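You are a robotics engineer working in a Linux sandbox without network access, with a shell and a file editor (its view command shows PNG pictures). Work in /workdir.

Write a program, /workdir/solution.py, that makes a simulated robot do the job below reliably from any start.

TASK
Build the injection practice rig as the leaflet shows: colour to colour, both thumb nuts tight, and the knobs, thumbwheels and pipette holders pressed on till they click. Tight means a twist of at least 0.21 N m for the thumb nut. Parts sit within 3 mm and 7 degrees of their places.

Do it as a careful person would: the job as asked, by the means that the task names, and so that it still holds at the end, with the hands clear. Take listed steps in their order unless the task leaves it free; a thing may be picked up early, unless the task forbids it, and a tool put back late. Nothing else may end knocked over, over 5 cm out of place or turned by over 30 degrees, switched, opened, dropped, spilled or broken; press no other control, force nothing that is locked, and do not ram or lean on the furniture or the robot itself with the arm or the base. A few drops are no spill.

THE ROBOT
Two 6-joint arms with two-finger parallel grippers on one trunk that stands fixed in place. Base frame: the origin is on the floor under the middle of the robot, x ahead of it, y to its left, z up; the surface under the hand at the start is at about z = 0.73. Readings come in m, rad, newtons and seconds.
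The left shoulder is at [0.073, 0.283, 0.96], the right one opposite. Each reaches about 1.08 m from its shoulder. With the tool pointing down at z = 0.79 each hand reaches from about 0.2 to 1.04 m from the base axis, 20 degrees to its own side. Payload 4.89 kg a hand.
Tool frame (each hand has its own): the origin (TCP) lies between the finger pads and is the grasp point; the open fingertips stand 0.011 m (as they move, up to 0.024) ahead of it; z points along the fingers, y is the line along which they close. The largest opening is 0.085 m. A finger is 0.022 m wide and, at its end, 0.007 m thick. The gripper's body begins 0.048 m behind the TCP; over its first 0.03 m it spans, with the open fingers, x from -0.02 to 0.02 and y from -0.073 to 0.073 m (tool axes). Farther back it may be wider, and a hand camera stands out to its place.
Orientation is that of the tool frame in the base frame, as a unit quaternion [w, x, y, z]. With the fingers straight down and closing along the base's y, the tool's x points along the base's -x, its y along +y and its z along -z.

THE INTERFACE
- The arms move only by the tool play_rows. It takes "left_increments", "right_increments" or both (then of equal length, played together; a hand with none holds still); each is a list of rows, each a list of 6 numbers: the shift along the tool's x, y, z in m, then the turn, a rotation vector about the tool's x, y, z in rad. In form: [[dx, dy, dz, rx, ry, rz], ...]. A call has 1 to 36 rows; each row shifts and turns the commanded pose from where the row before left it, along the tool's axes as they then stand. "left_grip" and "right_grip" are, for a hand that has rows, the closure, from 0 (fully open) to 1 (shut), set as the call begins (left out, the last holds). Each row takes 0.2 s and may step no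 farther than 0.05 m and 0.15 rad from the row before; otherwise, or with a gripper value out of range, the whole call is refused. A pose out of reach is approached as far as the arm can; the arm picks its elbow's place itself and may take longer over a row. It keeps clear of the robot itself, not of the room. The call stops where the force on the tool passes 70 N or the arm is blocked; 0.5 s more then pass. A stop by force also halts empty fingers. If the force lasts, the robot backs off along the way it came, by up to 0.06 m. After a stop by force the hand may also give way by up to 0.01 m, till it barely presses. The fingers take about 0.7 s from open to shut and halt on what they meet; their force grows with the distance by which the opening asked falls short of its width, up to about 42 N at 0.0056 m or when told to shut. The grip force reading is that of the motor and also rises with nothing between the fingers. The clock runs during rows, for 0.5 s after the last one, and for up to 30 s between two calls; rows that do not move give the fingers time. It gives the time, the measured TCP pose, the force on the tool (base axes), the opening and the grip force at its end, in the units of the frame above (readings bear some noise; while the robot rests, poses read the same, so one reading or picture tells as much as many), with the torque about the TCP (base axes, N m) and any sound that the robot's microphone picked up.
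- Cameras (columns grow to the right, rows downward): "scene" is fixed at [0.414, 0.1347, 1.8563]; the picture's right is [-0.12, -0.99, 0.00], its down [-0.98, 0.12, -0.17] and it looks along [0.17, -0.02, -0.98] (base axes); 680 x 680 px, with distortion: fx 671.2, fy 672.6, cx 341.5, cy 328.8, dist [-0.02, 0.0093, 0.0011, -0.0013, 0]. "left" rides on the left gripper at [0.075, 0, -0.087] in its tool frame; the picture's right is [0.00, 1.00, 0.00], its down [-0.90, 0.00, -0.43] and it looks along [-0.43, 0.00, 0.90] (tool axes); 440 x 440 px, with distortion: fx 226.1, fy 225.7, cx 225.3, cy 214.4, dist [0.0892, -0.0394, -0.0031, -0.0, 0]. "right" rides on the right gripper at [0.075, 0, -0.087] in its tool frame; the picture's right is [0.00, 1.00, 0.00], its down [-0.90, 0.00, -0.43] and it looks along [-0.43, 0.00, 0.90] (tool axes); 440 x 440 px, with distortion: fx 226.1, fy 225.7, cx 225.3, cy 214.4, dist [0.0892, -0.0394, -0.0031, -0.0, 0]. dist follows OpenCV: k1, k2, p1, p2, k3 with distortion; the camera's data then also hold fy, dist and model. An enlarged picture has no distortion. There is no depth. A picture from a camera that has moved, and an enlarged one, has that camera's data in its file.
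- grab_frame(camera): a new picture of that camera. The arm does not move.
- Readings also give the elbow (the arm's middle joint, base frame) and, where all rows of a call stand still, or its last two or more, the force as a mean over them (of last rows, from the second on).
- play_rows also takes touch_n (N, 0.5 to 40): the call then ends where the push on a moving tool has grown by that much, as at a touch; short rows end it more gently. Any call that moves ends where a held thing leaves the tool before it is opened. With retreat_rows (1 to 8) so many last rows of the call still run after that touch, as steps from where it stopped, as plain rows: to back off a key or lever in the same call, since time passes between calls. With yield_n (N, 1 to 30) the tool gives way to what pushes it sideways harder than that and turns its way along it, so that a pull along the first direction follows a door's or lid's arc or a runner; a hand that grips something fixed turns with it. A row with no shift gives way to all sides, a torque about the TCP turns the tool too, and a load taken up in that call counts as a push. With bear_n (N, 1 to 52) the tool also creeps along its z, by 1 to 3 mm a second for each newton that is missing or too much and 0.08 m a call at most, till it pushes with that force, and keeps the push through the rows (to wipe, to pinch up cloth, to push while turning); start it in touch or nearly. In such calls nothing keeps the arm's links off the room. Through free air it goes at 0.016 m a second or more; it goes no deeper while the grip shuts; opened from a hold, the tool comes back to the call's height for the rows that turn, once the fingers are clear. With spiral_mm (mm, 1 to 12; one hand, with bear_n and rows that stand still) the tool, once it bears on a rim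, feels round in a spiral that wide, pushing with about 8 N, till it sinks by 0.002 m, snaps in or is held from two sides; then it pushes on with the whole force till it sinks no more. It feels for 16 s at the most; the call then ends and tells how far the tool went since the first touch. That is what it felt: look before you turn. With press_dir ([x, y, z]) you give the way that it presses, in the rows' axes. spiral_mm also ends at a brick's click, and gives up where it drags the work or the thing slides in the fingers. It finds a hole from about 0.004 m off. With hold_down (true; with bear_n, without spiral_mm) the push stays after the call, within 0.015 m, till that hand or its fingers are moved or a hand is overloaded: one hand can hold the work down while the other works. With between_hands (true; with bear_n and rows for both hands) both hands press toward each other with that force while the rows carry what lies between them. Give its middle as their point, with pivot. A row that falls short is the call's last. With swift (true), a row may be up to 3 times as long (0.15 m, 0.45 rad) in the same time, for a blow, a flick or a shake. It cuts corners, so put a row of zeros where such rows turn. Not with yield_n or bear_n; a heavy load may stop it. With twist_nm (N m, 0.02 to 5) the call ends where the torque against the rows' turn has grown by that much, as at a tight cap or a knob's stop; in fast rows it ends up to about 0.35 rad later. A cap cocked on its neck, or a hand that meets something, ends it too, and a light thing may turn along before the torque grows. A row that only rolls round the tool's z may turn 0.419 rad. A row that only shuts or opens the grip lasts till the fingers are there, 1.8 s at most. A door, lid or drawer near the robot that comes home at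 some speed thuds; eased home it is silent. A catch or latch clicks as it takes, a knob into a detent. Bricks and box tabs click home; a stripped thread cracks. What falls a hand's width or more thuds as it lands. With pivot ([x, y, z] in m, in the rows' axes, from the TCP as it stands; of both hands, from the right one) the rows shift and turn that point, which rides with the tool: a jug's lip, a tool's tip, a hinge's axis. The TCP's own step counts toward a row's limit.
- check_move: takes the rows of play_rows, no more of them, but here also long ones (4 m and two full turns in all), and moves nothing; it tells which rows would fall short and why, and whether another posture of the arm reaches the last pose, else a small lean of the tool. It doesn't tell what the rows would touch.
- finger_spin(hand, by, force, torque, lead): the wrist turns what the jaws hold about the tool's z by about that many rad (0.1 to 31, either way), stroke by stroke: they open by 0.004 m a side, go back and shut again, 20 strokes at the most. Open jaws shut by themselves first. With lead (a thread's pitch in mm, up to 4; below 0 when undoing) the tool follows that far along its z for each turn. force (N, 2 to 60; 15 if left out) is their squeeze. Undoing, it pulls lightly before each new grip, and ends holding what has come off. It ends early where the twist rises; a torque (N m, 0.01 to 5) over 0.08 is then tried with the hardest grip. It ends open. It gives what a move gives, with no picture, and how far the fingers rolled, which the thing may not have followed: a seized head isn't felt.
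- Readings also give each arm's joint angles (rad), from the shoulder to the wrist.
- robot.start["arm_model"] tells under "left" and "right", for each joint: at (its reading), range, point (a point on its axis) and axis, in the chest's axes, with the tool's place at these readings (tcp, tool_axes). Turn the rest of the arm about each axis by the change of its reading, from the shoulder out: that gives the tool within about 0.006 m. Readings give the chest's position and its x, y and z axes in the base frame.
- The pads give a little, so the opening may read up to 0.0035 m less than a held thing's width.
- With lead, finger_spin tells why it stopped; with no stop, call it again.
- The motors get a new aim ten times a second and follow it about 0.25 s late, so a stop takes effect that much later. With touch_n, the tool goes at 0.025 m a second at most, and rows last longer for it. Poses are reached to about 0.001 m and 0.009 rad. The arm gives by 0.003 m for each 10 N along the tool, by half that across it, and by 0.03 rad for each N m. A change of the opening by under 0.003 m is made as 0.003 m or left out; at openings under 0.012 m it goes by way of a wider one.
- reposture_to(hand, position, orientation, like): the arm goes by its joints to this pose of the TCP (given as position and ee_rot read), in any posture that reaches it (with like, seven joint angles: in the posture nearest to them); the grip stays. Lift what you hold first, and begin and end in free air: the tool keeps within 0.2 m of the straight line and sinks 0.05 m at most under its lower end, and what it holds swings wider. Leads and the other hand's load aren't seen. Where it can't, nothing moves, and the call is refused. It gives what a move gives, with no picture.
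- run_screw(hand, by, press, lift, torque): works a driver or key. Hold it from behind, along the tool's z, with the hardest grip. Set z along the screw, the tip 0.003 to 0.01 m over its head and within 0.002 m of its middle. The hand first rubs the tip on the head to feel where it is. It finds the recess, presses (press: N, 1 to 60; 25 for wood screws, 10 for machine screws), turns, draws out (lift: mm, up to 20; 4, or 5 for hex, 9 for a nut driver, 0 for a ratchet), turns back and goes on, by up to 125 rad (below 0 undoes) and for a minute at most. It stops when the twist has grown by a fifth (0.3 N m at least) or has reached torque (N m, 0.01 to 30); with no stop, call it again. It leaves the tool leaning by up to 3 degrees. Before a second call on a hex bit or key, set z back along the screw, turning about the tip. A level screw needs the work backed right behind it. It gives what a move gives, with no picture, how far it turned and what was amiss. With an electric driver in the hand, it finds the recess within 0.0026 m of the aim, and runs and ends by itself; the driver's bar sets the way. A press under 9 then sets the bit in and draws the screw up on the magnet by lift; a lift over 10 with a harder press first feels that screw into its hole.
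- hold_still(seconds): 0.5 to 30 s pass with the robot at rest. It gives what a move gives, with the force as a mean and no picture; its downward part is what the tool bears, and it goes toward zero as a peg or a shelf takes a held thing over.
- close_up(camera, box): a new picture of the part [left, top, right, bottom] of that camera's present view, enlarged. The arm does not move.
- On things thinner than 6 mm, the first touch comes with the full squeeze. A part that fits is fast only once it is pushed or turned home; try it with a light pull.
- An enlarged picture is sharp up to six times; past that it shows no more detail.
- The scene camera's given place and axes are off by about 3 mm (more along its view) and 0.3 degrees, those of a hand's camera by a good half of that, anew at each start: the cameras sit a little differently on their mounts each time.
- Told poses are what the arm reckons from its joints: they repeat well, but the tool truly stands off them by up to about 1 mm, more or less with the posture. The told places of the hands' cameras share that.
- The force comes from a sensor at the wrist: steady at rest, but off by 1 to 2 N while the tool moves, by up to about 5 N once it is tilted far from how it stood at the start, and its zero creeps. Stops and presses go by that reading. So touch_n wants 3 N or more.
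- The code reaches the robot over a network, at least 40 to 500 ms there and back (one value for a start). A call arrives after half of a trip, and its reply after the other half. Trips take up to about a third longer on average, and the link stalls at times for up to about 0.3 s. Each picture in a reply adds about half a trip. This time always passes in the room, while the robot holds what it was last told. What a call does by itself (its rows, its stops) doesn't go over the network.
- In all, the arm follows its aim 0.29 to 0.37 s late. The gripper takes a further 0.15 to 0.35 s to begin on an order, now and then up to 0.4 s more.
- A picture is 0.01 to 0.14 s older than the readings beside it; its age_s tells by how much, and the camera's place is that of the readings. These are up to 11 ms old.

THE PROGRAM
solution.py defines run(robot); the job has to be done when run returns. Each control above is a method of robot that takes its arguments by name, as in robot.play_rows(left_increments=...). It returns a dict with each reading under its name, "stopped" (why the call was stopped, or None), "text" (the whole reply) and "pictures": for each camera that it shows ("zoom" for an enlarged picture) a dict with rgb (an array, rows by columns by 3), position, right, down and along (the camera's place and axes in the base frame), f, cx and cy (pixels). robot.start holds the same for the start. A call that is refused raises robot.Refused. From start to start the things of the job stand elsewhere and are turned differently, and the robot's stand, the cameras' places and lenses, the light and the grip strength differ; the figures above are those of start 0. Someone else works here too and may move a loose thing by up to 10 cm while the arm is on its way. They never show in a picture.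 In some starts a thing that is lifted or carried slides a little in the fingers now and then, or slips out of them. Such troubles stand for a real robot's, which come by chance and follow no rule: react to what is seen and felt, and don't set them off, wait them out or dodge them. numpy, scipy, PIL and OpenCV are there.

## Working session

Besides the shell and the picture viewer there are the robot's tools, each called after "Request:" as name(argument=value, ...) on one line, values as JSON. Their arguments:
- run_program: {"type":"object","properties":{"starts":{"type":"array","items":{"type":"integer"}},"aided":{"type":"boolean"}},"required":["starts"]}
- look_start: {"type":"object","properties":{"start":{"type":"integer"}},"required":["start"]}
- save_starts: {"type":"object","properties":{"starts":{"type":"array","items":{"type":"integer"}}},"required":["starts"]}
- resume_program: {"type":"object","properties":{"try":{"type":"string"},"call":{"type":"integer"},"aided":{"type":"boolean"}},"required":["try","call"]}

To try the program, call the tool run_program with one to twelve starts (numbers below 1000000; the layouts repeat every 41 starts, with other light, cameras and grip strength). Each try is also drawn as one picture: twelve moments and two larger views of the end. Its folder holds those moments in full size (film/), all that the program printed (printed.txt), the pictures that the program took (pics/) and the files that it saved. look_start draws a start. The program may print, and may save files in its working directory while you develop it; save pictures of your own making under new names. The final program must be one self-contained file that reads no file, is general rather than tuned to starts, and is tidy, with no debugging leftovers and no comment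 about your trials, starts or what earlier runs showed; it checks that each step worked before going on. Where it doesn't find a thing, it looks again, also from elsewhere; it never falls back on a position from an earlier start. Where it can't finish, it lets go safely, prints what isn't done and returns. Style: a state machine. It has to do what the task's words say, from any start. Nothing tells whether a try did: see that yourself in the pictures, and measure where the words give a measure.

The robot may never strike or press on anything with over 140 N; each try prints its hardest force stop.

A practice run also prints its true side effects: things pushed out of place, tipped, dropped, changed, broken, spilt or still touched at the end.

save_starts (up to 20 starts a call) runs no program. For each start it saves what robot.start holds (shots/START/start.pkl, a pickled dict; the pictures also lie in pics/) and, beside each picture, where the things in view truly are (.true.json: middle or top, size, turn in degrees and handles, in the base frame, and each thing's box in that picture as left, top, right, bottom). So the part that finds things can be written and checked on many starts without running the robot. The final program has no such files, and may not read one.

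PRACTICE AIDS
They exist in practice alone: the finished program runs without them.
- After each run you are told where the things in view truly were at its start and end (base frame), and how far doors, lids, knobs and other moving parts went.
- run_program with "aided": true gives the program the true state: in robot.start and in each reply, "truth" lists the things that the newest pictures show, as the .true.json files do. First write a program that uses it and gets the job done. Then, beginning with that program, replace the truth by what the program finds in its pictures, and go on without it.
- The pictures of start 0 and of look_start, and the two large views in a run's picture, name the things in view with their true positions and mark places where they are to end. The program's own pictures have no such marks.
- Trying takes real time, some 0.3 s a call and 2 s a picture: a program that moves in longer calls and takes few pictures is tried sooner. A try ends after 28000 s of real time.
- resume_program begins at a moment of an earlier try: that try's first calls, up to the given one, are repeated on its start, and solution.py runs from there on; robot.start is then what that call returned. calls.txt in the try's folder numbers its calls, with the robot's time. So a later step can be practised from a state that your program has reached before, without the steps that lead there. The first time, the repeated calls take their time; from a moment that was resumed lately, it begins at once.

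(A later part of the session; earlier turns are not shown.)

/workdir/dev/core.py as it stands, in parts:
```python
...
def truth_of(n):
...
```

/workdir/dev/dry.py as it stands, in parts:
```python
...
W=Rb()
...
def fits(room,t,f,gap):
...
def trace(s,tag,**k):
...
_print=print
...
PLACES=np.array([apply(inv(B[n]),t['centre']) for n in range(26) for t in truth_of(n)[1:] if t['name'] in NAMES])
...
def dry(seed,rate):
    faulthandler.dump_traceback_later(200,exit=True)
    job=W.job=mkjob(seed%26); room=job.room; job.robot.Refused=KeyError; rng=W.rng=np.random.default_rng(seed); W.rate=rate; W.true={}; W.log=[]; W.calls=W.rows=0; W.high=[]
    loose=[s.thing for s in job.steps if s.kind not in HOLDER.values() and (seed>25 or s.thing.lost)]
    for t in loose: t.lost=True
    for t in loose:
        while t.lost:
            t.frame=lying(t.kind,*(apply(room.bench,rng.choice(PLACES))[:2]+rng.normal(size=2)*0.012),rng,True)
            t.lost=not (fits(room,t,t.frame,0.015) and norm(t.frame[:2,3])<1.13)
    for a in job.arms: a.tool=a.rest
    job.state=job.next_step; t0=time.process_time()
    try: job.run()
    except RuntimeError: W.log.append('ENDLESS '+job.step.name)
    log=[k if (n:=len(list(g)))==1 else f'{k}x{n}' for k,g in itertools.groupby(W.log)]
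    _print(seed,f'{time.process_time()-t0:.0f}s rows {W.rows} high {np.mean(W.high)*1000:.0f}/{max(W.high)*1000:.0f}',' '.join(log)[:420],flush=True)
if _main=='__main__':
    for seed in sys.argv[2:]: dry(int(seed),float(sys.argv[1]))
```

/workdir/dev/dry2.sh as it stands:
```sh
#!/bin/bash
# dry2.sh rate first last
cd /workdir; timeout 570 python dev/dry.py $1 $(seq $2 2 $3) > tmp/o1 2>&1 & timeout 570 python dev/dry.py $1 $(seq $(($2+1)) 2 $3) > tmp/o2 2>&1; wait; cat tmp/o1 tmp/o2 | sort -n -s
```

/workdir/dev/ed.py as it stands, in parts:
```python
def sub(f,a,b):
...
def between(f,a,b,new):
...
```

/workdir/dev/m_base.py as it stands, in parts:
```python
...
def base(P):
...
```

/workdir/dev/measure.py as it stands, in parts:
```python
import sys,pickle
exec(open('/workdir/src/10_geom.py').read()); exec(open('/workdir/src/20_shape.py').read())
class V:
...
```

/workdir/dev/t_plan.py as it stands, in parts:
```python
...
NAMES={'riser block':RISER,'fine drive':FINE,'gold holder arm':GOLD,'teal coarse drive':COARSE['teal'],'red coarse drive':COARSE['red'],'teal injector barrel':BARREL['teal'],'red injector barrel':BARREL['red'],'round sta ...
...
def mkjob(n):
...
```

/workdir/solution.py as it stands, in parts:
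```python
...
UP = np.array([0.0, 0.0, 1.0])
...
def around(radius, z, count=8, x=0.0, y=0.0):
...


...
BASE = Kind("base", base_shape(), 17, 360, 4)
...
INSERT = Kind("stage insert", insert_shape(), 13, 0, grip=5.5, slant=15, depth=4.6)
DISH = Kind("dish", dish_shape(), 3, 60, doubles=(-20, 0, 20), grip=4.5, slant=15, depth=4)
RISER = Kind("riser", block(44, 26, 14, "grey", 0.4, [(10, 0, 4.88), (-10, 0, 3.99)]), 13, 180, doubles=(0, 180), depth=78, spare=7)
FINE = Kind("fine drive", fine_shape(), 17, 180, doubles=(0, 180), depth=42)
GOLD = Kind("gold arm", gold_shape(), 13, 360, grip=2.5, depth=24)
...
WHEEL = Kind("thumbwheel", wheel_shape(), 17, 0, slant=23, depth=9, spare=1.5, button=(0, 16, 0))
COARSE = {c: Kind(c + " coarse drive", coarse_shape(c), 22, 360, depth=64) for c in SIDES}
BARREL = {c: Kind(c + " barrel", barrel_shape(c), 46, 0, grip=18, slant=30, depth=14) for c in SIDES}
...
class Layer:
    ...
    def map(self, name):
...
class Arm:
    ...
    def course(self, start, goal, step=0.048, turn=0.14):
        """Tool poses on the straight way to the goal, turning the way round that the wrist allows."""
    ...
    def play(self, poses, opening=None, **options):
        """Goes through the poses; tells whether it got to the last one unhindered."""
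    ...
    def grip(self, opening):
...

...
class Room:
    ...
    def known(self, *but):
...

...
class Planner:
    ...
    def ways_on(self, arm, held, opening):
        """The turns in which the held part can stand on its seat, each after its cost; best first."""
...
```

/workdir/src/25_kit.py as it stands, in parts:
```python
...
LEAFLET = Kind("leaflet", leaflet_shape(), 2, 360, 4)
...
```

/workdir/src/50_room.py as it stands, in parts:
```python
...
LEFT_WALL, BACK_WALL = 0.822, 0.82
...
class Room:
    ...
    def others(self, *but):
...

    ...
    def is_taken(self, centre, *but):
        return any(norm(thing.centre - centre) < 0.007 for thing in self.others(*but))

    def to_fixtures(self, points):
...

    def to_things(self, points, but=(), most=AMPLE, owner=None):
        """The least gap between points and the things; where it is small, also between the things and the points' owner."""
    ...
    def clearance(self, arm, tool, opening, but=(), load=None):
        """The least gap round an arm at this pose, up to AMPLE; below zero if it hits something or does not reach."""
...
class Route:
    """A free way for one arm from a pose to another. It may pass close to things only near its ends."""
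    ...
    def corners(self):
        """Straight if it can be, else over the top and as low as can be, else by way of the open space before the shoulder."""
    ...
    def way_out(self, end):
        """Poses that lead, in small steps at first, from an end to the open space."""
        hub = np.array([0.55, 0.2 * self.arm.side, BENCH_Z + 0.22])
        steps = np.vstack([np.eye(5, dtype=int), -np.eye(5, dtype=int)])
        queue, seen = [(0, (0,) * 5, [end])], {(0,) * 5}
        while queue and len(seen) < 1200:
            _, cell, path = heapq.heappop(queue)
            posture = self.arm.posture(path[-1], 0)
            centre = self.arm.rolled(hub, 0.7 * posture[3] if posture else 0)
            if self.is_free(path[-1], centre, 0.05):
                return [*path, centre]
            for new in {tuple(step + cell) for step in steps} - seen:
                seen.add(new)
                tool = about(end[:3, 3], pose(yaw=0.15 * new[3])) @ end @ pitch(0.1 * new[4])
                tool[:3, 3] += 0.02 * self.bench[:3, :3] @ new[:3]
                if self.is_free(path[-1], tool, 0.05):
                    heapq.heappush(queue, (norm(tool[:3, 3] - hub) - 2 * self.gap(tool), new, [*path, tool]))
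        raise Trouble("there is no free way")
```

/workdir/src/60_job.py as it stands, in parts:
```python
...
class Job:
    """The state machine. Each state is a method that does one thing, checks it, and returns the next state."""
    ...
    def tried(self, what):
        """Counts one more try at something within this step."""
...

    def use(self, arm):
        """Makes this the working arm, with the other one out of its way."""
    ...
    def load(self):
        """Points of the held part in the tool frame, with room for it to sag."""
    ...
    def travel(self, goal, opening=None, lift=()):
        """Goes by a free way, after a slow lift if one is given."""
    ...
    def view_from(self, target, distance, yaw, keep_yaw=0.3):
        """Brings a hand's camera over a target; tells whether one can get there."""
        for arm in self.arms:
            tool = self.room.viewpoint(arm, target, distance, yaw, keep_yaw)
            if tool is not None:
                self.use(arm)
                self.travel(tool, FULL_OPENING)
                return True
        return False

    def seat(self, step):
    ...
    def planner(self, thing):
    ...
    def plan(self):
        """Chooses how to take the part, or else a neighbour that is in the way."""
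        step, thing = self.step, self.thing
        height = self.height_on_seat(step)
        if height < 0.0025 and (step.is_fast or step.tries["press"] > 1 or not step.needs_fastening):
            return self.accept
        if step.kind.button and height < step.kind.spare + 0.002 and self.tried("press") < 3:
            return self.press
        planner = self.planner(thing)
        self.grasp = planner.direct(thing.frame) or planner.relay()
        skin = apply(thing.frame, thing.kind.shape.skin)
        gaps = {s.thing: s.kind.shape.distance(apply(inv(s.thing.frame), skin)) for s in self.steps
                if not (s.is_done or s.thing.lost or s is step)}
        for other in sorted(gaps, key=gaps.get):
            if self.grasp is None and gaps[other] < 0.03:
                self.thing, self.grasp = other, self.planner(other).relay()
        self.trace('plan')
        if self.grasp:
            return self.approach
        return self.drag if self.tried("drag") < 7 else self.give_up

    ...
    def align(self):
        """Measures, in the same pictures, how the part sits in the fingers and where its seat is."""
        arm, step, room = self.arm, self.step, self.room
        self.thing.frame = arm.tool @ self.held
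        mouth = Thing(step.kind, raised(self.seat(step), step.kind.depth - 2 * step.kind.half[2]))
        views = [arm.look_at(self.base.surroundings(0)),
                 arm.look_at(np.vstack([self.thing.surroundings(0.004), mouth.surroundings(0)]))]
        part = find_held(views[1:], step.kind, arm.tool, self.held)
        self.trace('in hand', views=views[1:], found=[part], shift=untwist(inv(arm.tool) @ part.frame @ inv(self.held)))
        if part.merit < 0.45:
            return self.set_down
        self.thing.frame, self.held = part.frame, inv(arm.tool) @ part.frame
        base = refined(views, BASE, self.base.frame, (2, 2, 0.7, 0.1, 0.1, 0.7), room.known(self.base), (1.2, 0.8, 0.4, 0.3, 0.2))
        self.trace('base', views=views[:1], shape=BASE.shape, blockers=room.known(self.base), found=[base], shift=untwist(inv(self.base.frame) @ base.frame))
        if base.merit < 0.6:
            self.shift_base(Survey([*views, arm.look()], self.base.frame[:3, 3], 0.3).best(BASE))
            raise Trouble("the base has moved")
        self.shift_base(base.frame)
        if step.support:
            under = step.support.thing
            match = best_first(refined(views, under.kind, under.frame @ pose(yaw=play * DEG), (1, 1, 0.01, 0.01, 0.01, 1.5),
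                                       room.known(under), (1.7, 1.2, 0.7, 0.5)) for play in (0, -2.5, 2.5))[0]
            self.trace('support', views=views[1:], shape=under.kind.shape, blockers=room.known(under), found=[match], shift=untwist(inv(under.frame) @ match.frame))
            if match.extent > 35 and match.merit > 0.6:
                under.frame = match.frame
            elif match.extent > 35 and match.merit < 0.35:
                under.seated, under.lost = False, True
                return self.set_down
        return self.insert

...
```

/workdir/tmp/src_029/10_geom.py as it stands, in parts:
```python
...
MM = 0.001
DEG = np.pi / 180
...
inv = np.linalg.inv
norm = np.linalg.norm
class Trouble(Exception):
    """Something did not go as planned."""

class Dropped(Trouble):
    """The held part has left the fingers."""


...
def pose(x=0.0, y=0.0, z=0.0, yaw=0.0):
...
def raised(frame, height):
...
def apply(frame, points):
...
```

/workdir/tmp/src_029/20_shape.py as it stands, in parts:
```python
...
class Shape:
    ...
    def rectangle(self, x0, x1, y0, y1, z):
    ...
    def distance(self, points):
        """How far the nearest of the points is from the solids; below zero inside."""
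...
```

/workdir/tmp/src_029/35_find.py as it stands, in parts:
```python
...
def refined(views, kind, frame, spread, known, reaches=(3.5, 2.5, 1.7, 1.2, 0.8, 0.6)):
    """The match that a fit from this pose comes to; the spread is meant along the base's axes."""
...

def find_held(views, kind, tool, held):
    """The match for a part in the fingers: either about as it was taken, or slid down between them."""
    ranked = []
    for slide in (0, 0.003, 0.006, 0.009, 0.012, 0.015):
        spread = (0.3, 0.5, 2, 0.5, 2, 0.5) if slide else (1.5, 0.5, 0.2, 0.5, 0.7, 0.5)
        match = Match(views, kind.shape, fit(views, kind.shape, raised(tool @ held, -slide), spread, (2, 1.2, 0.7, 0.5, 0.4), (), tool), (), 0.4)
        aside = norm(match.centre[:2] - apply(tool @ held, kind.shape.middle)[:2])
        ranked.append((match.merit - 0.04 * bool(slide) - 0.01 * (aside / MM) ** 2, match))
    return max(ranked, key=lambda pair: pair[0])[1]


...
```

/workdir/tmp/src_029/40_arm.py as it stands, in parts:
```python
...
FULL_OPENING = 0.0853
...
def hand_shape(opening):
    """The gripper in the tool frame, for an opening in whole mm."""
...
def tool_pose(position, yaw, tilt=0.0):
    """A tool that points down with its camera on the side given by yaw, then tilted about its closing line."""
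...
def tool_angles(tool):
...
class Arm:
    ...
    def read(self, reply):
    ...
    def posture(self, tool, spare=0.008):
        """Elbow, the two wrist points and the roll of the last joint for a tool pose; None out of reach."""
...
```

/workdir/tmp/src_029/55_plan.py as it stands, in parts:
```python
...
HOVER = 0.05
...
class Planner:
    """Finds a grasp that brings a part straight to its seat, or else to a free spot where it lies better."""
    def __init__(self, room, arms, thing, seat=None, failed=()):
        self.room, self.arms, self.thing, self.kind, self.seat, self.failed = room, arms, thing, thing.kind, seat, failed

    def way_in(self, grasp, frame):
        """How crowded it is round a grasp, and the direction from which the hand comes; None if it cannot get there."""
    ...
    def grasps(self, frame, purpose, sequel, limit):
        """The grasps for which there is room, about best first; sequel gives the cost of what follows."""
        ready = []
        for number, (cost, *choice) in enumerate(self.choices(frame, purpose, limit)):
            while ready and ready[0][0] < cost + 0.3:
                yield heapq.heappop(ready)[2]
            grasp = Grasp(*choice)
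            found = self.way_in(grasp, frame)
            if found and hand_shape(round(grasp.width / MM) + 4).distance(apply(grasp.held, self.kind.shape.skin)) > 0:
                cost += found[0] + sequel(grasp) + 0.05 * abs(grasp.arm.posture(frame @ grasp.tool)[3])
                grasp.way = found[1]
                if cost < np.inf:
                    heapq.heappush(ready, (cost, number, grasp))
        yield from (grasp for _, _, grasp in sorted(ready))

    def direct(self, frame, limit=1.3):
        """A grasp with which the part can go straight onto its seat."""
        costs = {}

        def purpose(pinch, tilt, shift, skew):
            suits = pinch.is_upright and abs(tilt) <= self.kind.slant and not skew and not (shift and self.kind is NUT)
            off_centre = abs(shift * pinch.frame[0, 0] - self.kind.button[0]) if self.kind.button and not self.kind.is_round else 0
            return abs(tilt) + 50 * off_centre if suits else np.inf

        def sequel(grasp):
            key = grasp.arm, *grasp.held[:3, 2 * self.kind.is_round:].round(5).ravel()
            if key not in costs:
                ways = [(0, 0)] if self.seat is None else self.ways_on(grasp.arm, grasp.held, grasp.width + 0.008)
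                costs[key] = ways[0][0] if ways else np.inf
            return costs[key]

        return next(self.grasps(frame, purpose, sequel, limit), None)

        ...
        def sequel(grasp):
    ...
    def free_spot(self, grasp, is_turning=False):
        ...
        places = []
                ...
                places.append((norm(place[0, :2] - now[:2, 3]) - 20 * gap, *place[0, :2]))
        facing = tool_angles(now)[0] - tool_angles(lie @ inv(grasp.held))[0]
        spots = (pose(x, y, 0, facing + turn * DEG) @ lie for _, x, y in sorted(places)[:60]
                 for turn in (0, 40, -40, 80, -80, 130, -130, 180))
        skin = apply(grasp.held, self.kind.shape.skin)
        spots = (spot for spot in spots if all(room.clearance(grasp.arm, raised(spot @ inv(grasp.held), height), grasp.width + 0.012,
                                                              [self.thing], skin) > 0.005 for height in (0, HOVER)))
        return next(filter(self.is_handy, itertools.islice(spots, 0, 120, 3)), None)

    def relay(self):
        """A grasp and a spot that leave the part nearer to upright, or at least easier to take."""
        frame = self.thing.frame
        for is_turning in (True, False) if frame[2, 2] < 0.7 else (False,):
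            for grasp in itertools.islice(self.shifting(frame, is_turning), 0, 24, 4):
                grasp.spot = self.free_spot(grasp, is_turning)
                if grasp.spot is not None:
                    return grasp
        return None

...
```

```bash
cd /workdir && cat > tmp/q.py <<'E'
__name__='y'
exec(open('/workdir/dev/dry.py').read())
def topview(job,name='/workdir/tmp/a.png',extra=()):
    im=np.full((900,1000,3),255,np.uint8); I=inv(job.room.bench)
    P=lambda p: np.c_[850-apply(I,p)[:,1]*1000,850-apply(I,p)[:,0]*1000].astype(np.int32)
    cv2.rectangle(im,(28,30),(850,850),(0,0,0))
    for sh,f,c in [(t.kind.shape,t.frame,(0,0,255) if t is job.thing else (90,90,90)) for t in job.room.others()]+[(LEAFLET.shape,job.room.leaflet,(200,0,0)),*extra]:
        for h in sh.hulls: cv2.polylines(im,[cv2.convexHull(P(apply(f,h)))],True,c)
    cv2.imwrite(name,cv2.resize(im,None,fx=0.7,fy=0.7,interpolation=cv2.INTER_AREA))
_relay=Planner.relay
import signal
def h(*a): raise RuntimeError
signal.signal(signal.SIGALRM,h)
for i,s in enumerate((19,7)):
    signal.alarm(25); dry(s,0); topview(W.job,f'/workdir/tmp/b{i}.png'); _print(W.job.thing.centre)
cv2.imwrite('/workdir/tmp/a.png',np.hstack([cv2.imread(f'/workdir/tmp/b{i}.png') for i in (0,1)]))
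R=np.array([(*t['centre'][:2],) for n in range(26) for t in truth_of(n)[1:] if t['name'] in NAMES])
d=np.minimum(norm(R-(0.073,0.283),axis=1),norm(R-(0.073,-0.283),axis=1)); _print(np.sort(d)[-10:], np.sort(norm(R,axis=1))[-10:])
E
python tmp/q.py
```

```text
19 25s rows 409 high 128/185 set  ENDLESS teal coarse drive on the teal side
[0.525 0.58  0.741]
7 24s rows 1134 high 119/164 set  drag ENDLESS thumb nut on the red side
[1.016 0.402 0.739]
[0.896 0.9   0.906 0.919 0.92  0.935 0.936 0.963 0.989 1.007] [1.055 1.076 1.078 1.083 1.094 1.103 1.109 1.119 1.119 1.129]
```

View /workdir/tmp/a.png

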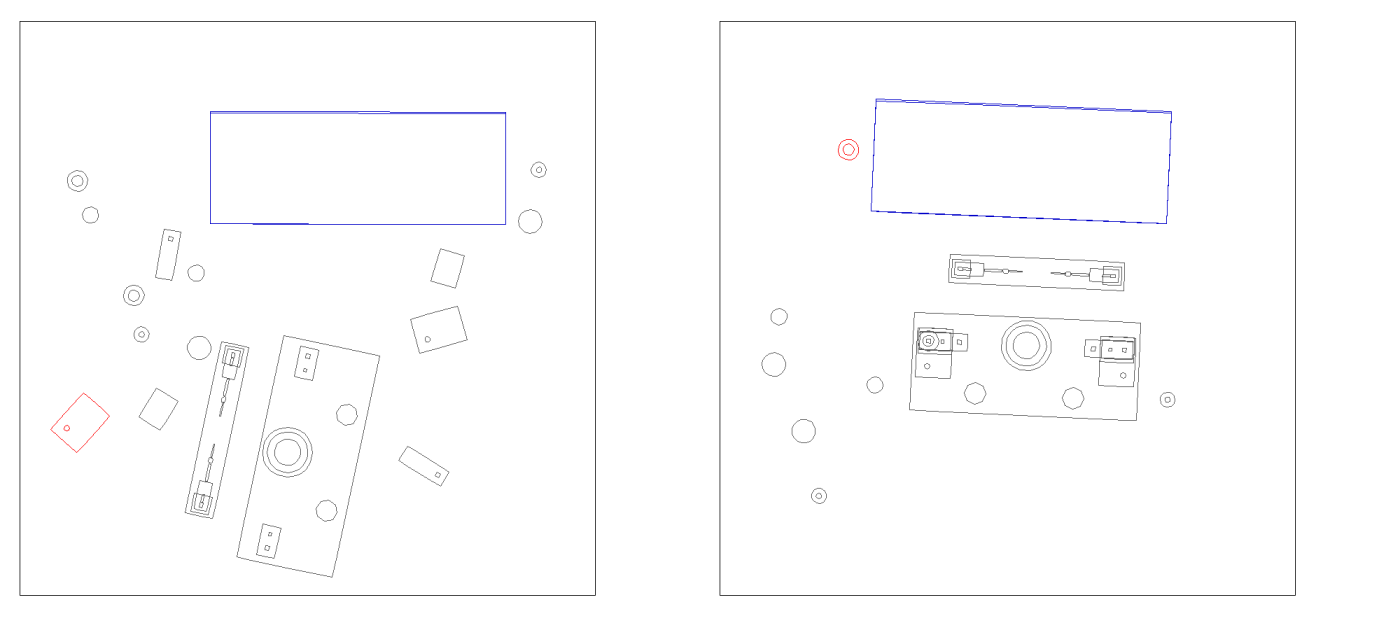

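```bash
cd /workdir && sed -n '/^def topview/,/imwrite/p' tmp/q.py > tmp/tv.py && python - <<'E'
s=open('/workdir/dev/dry.py').read().replace("if _main=='__main__':",open('/workdir/tmp/tv.py').read()+"if _main=='__main__':"); open('/workdir/dev/dry.py','w').write(s)
E
cat > tmp/q.py <<'E'
__name__='y'
exec(open('/workdir/dev/dry.py').read())
L=[];G=[];WL=[]
for n in range(26):
    j=mkjob(n); r=j.room
    for t in r.others()[1:-3]:
        p=apply(t.frame,t.kind.shape.skin); L.append((LEAFLET.shape.distance(apply(inv(r.leaflet),p)),*apply(inv(r.leaflet),t.centre)[:2],n)); G.append(r.to_things(p,[t,*r.others()[-3:]],0.1)); WL.append(LEFT_WALL-apply(inv(r.bench),p)[:,1].max())
_print(np.array(sorted(L))[:12]); _print(np.sort(G)[:12],np.sort(WL)[:8]); _print(PLACES.min(0),PLACES.max(0))
_print(np.array([(*truth_of(n)[0]['centre'][:2],truth_of(n)[0]['yaw']) for n in range(26)]).T)
j=mkjob(19); s=j.steps[4]; seat=j.seat(s); _print(seat[:3,3])
for a in j.arms:
  for y in range(4):
    tool=seat@tool_pose((0,0,0.026),y*np.pi/2); _print(a.name,y,a.posture(tool) is not None,[round(j.room.clearance(a,raised(tool,h),0.078 if y%2==0 else 0.058),4) for h in (0.001,0.008,0.095)])
E
python tmp/q.py | sed 's/np.float64//g'
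```

```text
[[ 0.014 -0.043  0.201  8.   ]
 [ 0.031  0.084  0.271 12.   ]
 [ 0.031 -0.056  0.159  5.   ]
 [ 0.033 -0.032  0.263 11.   ]
 [ 0.033 -0.022  0.256 25.   ]
 [ 0.034 -0.028  0.262  7.   ]
 [ 0.034 -0.046  0.161  6.   ]
 [ 0.035 -0.063 -0.129 19.   ]
 [ 0.035  0.056 -0.265  0.   ]
 [ 0.036  0.057  0.264 15.   ]
 [ 0.036  0.078 -0.258 19.   ]
 [ 0.038 -0.045  0.252 12.   ]]
[0.015 0.018 0.018 0.018 0.018 0.018 0.018 0.018 0.018 0.019 0.019 0.019] [0.031 0.032 0.043 0.045 0.045 0.045 0.047 0.048]
[ 0.079 -0.049  0.005] [0.653 0.775 0.028]
[[   0.556    0.62     0.668    0.748    0.582    0.581    0.724    0.701    0.634    0.749    0.709    0.639    0.766    0.709    0.766    0.624    0.698    0.632
     0.651    0.488    0.621    0.551    0.657    0.606    0.694    0.591]
 [   0.124    0.281    0.139    0.143    0.191    0.222    0.175    0.156    0.219    0.189    0.146    0.158    0.056    0.133    0.27     0.094    0.144    0.133
     0.149    0.253    0.127    0.158    0.311    0.206    0.11     0.231]
 [-170.     -85.     -91.     -91.     -85.     -87.     -85.     -94.     -89.     -89.     -96.     -88.     -97.     -91.     -83.     -96.     -90.     -91.
   -92.     -10.     -89.    -179.     -88.     -86.     -92.     -83.   ]]
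[0.361 0.289 0.759]
right 0 True [(0.012), (0.017), 0.03]
right 1 True [(0.012), (0.0149), 0.03]
right 2 True [(0.012), (0.017), 0.03]
right 3 True [(0.012), (0.0149), 0.03]
left 0 False [-1.0, -1.0, 0.03]
left 1 False [-1.0, -1.0, 0.03]
left 2 False [-1.0, -1.0, 0.03]
left 3 False [-1.0, -1.0, 0.03]
```

```bash
cd /workdir && cat > tmp/e.py <<'E'
exec(open('/workdir/dev/ed.py').read())
R='src/50_room.py'; P='src/55_plan.py'; J='src/60_job.py'
sub('src/10_geom.py','''class Dropped(Trouble):''','''class NoWay(Trouble):
    """No free way leads to a pose."""


class Dropped(Trouble):''')
sub(R,'raise Trouble("there is no free way")','raise NoWay("there is no free way")')
sub(J,'''            if tool is not None:
                self.use(arm)
                self.travel(tool, FULL_OPENING)
                return True
''','''            if tool is not None:
                with contextlib.suppress(NoWay):
                    self.use(arm)
                    self.travel(tool, FULL_OPENING)
                    return True
''')
sub(R,'''        return any(norm(thing.centre - centre) < 0.007 for thing in self.others(*but))
''','''        """Whether what is seen at this place is a known thing, or a drawing on the leaflet."""
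        x, y, _ = apply(inv(self.leaflet), centre)
        return (x > 0.015 and abs(y) < 0.21) or any(norm(thing.centre - centre) < 0.007 for thing in self.others(*but))
''')
sub(P,'''        self.room, self.arms, self.thing, self.kind, self.seat, self.failed = room, arms, thing, thing.kind, seat, failed
''','''        self.room, self.arms, self.thing, self.kind, self.seat, self.failed = room, arms, thing, thing.kind, seat, failed
        self.seat_costs = {}
''')
sub(P,'''            found = self.way_in(grasp, frame)
            if found and hand_shape(round(grasp.width / MM) + 4).distance(apply(grasp.held, self.kind.shape.skin)) > 0:
                cost += found[0] + sequel(grasp) + 0.05 * abs(grasp.arm.posture(frame @ grasp.tool)[3])
                grasp.way = found[1]
                if cost < np.inf:
                    heapq.heappush(ready, (cost, number, grasp))
''','''            posture = grasp.arm.posture(frame @ grasp.tool)
            found = posture and sequel(grasp) < np.inf and self.way_in(grasp, frame)
            if found and hand_shape(round(grasp.width / MM) + 4).distance(apply(grasp.held, self.kind.shape.skin)) > 0:
                grasp.way = found[1]
                heapq.heappush(ready, (cost + found[0] + sequel(grasp) + 0.05 * abs(posture[3]), number, grasp))
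''')
sub(P,'''        costs = {}

        def purpose''','''        costs = self.seat_costs

        def purpose''')
between(P,'        facing = tool_angles(now)[0]','    def relay','''        facing = tool_angles(now)[0] - tool_angles(lie @ inv(grasp.held))[0]
        skin = apply(grasp.held, self.kind.shape.skin)

        def has_room(spot):
            tools = (raised(spot @ inv(grasp.held), height) for height in (0, HOVER))
            return all(room.clearance(grasp.arm, tool, grasp.width + 0.012, [self.thing], skin) > 0.005 for tool in tools)

        def spots(left):
            while left:
                _, x, y = min(left)
                yield from (pose(x, y, 0, facing + turn * DEG) @ lie for turn in (0, 45, -45, 90, -90, 180))
                left = [place for place in left if np.hypot(place[1] - x, place[2] - y) > 0.07]

        return next(filter(self.is_handy, itertools.islice(filter(has_room, spots(places)), 48)), None)

''')
sub(J,'''        skin = apply(thing.frame, thing.kind.shape.skin)
        gaps =''','''        skin = np.vstack([apply(frame, thing.kind.shape.skin) for frame in (thing.frame, self.seat(step))])
        gaps =''')
sub('dev/dry.py','fits(room,t,t.frame,0.015) and','fits(room,t,t.frame,0.016) and room.to_fixtures(apply(t.frame,t.kind.shape.skin))>0.028 and')
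E
python tmp/e.py; dev/dry2.sh 0 19 76
```

```text
19 20s rows 2230 high 115/185 set x3 UNREACH:insert UNREACH:release set 
20 25s rows 1940 high 111/154 set x2
21 39s rows 1943 high 101/159 set x3
22 22s rows 2046 high 101/150 set x2
23 39s rows 1944 high 107/159 set 
24 38s rows 1935 high 105/186 set x2
25 17s rows 2061 high 102/140 set x2
26 33s rows 1958 high 101/193 set x3
27 19s rows 1927 high 113/150 set x2
28 8s rows 1827 high 103/155 set 
29 39s rows 2111 high 99/193 set x5
30 23s rows 2151 high 105/174 set x3
31 14s rows 2128 high 114/196 set x3
32 18s rows 2206 high 107/195 set x5
33 40s rows 2061 high 96/196 set x4
34 15s rows 1840 high 113/185 set 
35 15s rows 2034 high 107/154 set x3
36 13s rows 2025 high 109/149 set x2
37 16s rows 1964 high 97/175 set x3
38 11s rows 2240 high 99/157 set x5
39 24s rows 2011 high 106/196 set x3
40 27s rows 1750 high 111/144 set x2 dragx6 FAILED Not done: knob on the red side
41 12s rows 2150 high 113/191 set x3
42 24s rows 1904 high 109/159 set 
43 34s rows 2117 high 107/196 set x5
44 11s rows 1945 high 103/193 set x3
45 24s rows 2039 high 107/156 set  UNREACH:insert UNREACH:release set 
46 18s rows 2077 high 104/196 set x4
47 17s rows 1837 high 114/159 set 
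48 17s rows 1891 high 120/193 set 
49 26s rows 2050 high 95/140 set x3
50 37s rows 2087 high 105/193 set x3
51 17s rows 2026 high 103/149 set x3
52 22s rows 1968 high 94/140 set x5
53 13s rows 1793 high 104/169 set 
54 17s rows 1887 high 114/193 set 
55 11s rows 2071 high 106/180 set x2
56 30s rows 2147 high 106/176 set x4
57 15s rows 1906 high 114/191 set 
58 15s rows 2213 high 99/193 set x5
59 17s rows 1957 high 105/165 set x2
60 14s rows 2052 high 115/193 set x2
61 14s rows 2186 high 99/191 set x5
62 32s rows 1947 high 108/196 set x2
63 31s rows 1870 high 115/194 set 
64 13s rows 2154 high 99/186 set x4
65 21s rows 2045 high 108/186 set x3
66 24s rows 2149 high 100/184 set x4
68 18s rows 2368 high 102/201 set x6
```

```bash
cd /workdir && cat > tmp/q.py <<'E'
__name__='y'
exec(open('/workdir/dev/dry.py').read())
for i,s in enumerate(sys.argv[2:]):
    dry(int(s),float(sys.argv[1])); j=W.job; t=j.thing; t.frame=W.true.get(t,t.frame); t.lost=False; topview(j,f'/workdir/tmp/b{i}.png'); _print(t.centre,t.frame[2,:3],[norm((t.centre-a.shoulder)[:2]).round(3) for a in j.arms],apply(inv(j.room.leaflet),t.centre))
cv2.imwrite('/workdir/tmp/a.png',np.hstack([cv2.imread(f'/workdir/tmp/b{k}.png') for k in range(i+1)]))
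E
cp tmp/q.py dev/dryview.py; python dev/dryview.py 0 40; dev/dry2.sh 0.2 100 131
```

```text
40 27s rows 1750 high 111/144 set x2 dragx6 FAILED Not done: knob on the red side
[1.066 0.017 0.739] [0. 0. 1.] [np.float64(1.084), np.float64(1.097)] [ 0.03  -0.323  0.007]
100 34s rows 2932 high 106/184 set x2 drop:arm0 set x2 drop:nut0 set  drop:nut0 set  UNREACH:approach drop:barrel0 set  drop:barrel1
101 35s rows 3755 high 91/140 drop:riser0 drop:riser1 drop:drive0 set x2 drop:knob0x2 set  drop:knob0 set x2 drop:knob1 drop:thumbwheel0 drop:thumbwheel-1 set x2
102 62s rows 4343 high 90/196 drop:riser0 set x2 drop:riser0 set x3 drop:arm1 drop:nut0 set  drop:nut0 set x3 drop:holder1 set  drop:holder0x2 set  drop:holder0 set x2 drop:holder1
103 16s rows 2640 high 94/193 set  drop:drive1 set  drop:knob0 set x2 drop:thumbwheel0 set 
104 23s rows 2467 high 99/140 set  drop:riser1 drop:arm1 drop:holder0 set  drop:thumbwheel1
105 17s rows 2538 high 109/190 drop:riser0 set  drop:drive1x2 drop:nut1 set 
106 31s rows 4573 high 88/201 drop:drive1x3 set  drop:arm0 set  drop:nut0 set  drop:nut0x2 set  drop:barrel1 drop:barrel0 set x2 drop:barrel0 drop:barrel1 drop:thumbwheel0 set  drop:thumbwheel-1 set  drop:thumbwheel-1 set  drop:thumbwheel1
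107 22s rows 2684 high 106/184 drop:insert1 set  drop:riser1 set  drop:arm1 set  drop:knob0 set 
108 31s rows 3122 high 94/143 set x3 drop:drive1 set  drop:nut-1 set  drop:nut-1 set x2 drop:thumbwheel-1 set x2
109 26s rows 2825 high 101/140 drop:insert1x2 drop:riser0 set  drop:drive1x2 set x2
110 42s rows 3255 high 94/193 drop:drive1x2 set  drop:arm1 set  drop:arm0 set  drop:arm1 set  drop:holder0x2 set 
111 36s rows 3084 high 103/193 drop:insert1x2 drop:dish1x3 drop:drive0 set x3 drop:thumbwheel1
112 20s rows 2514 high 105/191 drop:drive1 set  drop:holder0 drop:holder1 drop:thumbwheel0 set 
113 40s rows 3896 high 96/189 drop:insert1 drop:drive1 set  drop:drive0 set  drop:drive1 set  drop:arm0 set x2 drop:arm0 set x2 drop:arm0 set x3 drop:knob0x2 set 
114 25s rows 3401 high 96/191 set  drop:drive0 set  drop:arm0 set x2 drop:arm0 set  drop:arm0x2 set  drop:nut1 drop:thumbwheel0 set 
115 37s rows 4269 high 97/164 drop:insert1x2 drop:riser1 set  drop:riser0 set  drop:drive1 drop:drive0 set  drop:arm0 set x2 drop:arm0 set  drop:holder1 drop:thumbwheel1 drop:thumbwheel0x2 set  drop:thumbwheel0 set 
116 20s rows 3186 high 93/143 drop:riser1 set  drop:riser0 set x2 drop:drive1x2 set  drop:arm0 set x3 drop:barrel1
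117 47s rows 3624 high 95/201 drop:dish1 set x5 drop:nut-1 set x3 drop:nut-1x2 set  drop:nut1x2 drop:holder0 set x2
118 25s rows 2693 high 99/187 drop:dish1 drop:riser0 set x2 drop:drive1 set  drop:nut0 set 
119 41s rows 2430 high 99/176 set  drop:arm0 set  drop:arm0 set x2 drop:barrel1
120 20s rows 3412 high 96/193 drop:insert1 drop:dish-1 set x3 drop:riser1 set  drop:drive1x3 drop:arm1 set x3
121 36s rows 4542 high 95/193 drop:riser1x2 set  drop:riser0 set x3 drop:nut1 set  drop:knob1 drop:holder1 drop:holder0 set x2 drop:holder0 set  drop:barrel1x2 drop:barrel0 set  drop:thumbwheel0 set x2 drop:thumbwheel1
122 34s rows 3124 high 110/178 drop:riser1x2 drop:riser0x2 set x2 drop:drive-1 set x2 drop:knob1 drop:barrel0 set 
123 34s rows 3288 high 99/190 drop:riser1 drop:drive1 set x2 drop:drive1 drop:drive-1 set x2 UNREACH:insert UNREACH:release drop:arm0 set x2 drop:nut0 set x2 drop:holder1
124 53s rows 3517 high 95/193 set  drop:dish1 set  drop:arm0 set x2 drop:arm0 set  drop:arm1 set  drop:nut1 drop:nut0 set x2 drop:thumbwheel1 drop:thumbwheel0 set 
125 18s rows 2931 high 96/142 set x2 drop:drive1 drop:nut1 drop:knob0 set  drop:knob-1 set x2 drop:thumbwheel1
126 31s rows 2869 high 108/175 drop:drive0 set x2 drop:arm1 set x2 drop:holder0 set x2 drop:holder1 set 
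127 12s rows 2675 high 100/140 drop:dish1x2 set  drop:drive1x2 drop:thumbwheel0 set 
128 26s rows 2965 high 107/190 drop:riser0x2 set x2 drop:drive1 drop:arm0 set x2 drop:barrel1
129 15s rows 2642 high 93/189 drop:dish1 drop:drive1 set x2 drop:nut-1 drop:nut1 drop:barrel0 set 
130 27s rows 3748 high 88/140 set  drop:riser0 set  drop:riser1 drop:drive-1 set x2 drop:arm0 set  drop:arm0 set  drop:nut1 drop:holder0 set  drop:barrel0 set  drop:thumbwheel-1 set x2
131 15s rows 2113 high 108/144 drop:drive1 set  drop:knob1
```

```bash
cd /workdir && cat > tmp/e.py <<'E'
exec(open('/workdir/dev/ed.py').read())
J='src/60_job.py'; F='src/35_find.py'
sub(F,'''def find_held(''','''def find_base_again(views, frame, known):
    """The match for the base, which may have slid a little; in doubt it is fitted from places round about too."""
    def fitted(shift):
        return refined(views, BASE, frame @ pose(*shift), (2, 2, 0.7, 0.1, 0.1, 0.7), known, (1.2, 0.8, 0.4, 0.3, 0.2))

    match = fitted((0, 0, 0))
    return match if match.merit > 0.8 else max([match, *map(fitted, around(0.005, 0))], key=lambda m: m.merit)


def find_held(''')
sub(J,"refined(views, BASE, self.base.frame, (2, 2, 0.7, 0.1, 0.1, 0.7), room.known(self.base), (1.2, 0.8, 0.4, 0.3, 0.2))","find_base_again(views, self.base.frame, room.known(self.base))")
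E
python tmp/e.py; cat > dev/x_fall.py <<'E'

# recovery exercise: the hand lets each chosen part fall once, on the way or tilted over the bench
_RNG = [None]
_carry = Job.carry
def _fall(self):
    if _RNG[0] is None: _RNG[0] = np.random.default_rng(int(abs(self.robot.start['left_position'][0]) * 1e4) + _SEED)
    rng = _RNG[0]; step = self.step; arm = self.arm
    if self.tried('fall') > 1 or rng.random() > _SHARE.get(step.kind.name.split()[-1], 0.4): return _carry(self)
    ways = self.planner(self.thing).ways_on(arm, self.grasp.held, self.grasp.width + 0.008)
    over = raised(self.seat(step) @ pose(yaw=ways[0][1]) @ inv(self.held), step.kind.depth + 0.025)
    how = 'way'
    if rng.random() < _TILTED and step.kind not in (DISH, INSERT):
        places = [apply(self.room.bench, [rng.uniform(0.15, 0.45), rng.uniform(0.08, 0.7), 0.002]) for _ in range(30)]
        p = max(places, key=lambda p: self.room.to_things(p[None], [self.thing], 0.2))
        tools = [tool_pose(p + 0.085 * UP, y, 58 * DEG) for y in rng.permutation(12) * 30 * DEG]
        tool = next((t for t in tools if self.room.clearance(arm, t, FULL_OPENING, [self.thing], self.load()) > 0.012), None)
        if tool is not None: self.travel(tool, lift=self.lift()); how = 'tilted'
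    if how == 'way':
        lift = self.lift(); poses = [arm.tool]
        for c in [*lift, *Route(self.room, arm, [arm.tool, *lift][-1], over, arm.opening, [self.thing], self.load()).corners()]: poses += arm.course(poses[-1], c)
        arm.play(poses[1:rng.integers(4, len(poses) + 1)])
    arm.grip(self.grasp.width + 0.012)
    self.trace('FALL ' + how)
    raise Dropped('let fall')
_fall.__name__ = 'carry'; Job.carry = _fall
def _skip(self):
    step = self.step
    self.trace('GAVE UP ' + step.name)
    if self.held is not None or step.thing is None: return _give_up(self)
    stack = (RISER, *COARSE.values(), FINE, GOLD)
    def gone(s): return s is step or s.support is step or s.thing is self.thing or (step.kind in stack and s.side == step.side and not s.is_done and s.kind not in (WHEEL, *BARREL.values()))
    self.steps = [s for s in self.steps if not gone(s)]; self.inspections = 9
    return self.next_step
_give_up = Job.give_up; _skip.__name__ = 'give_up'; Job.give_up = _skip
_SEED = 0; _TILTED = 0.55; _SHARE = dict(nut=0.6, knob=0.6, holder=0.7, barrel=0.7, thumbwheel=0.6, dish=0.7); _LIMIT = 5400
print0 = print
def print(*a, **k):
    if 'let fall' not in str(a[0]) or k: print0(*a, **k)
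E
./build.sh dev/hook.py dev/x_fall.py; tail -3 solution.py
```

```text
print0 = print
def print(*a, **k):
    if 'let fall' not in str(a[0]) or k: print0(*a, **k)
```

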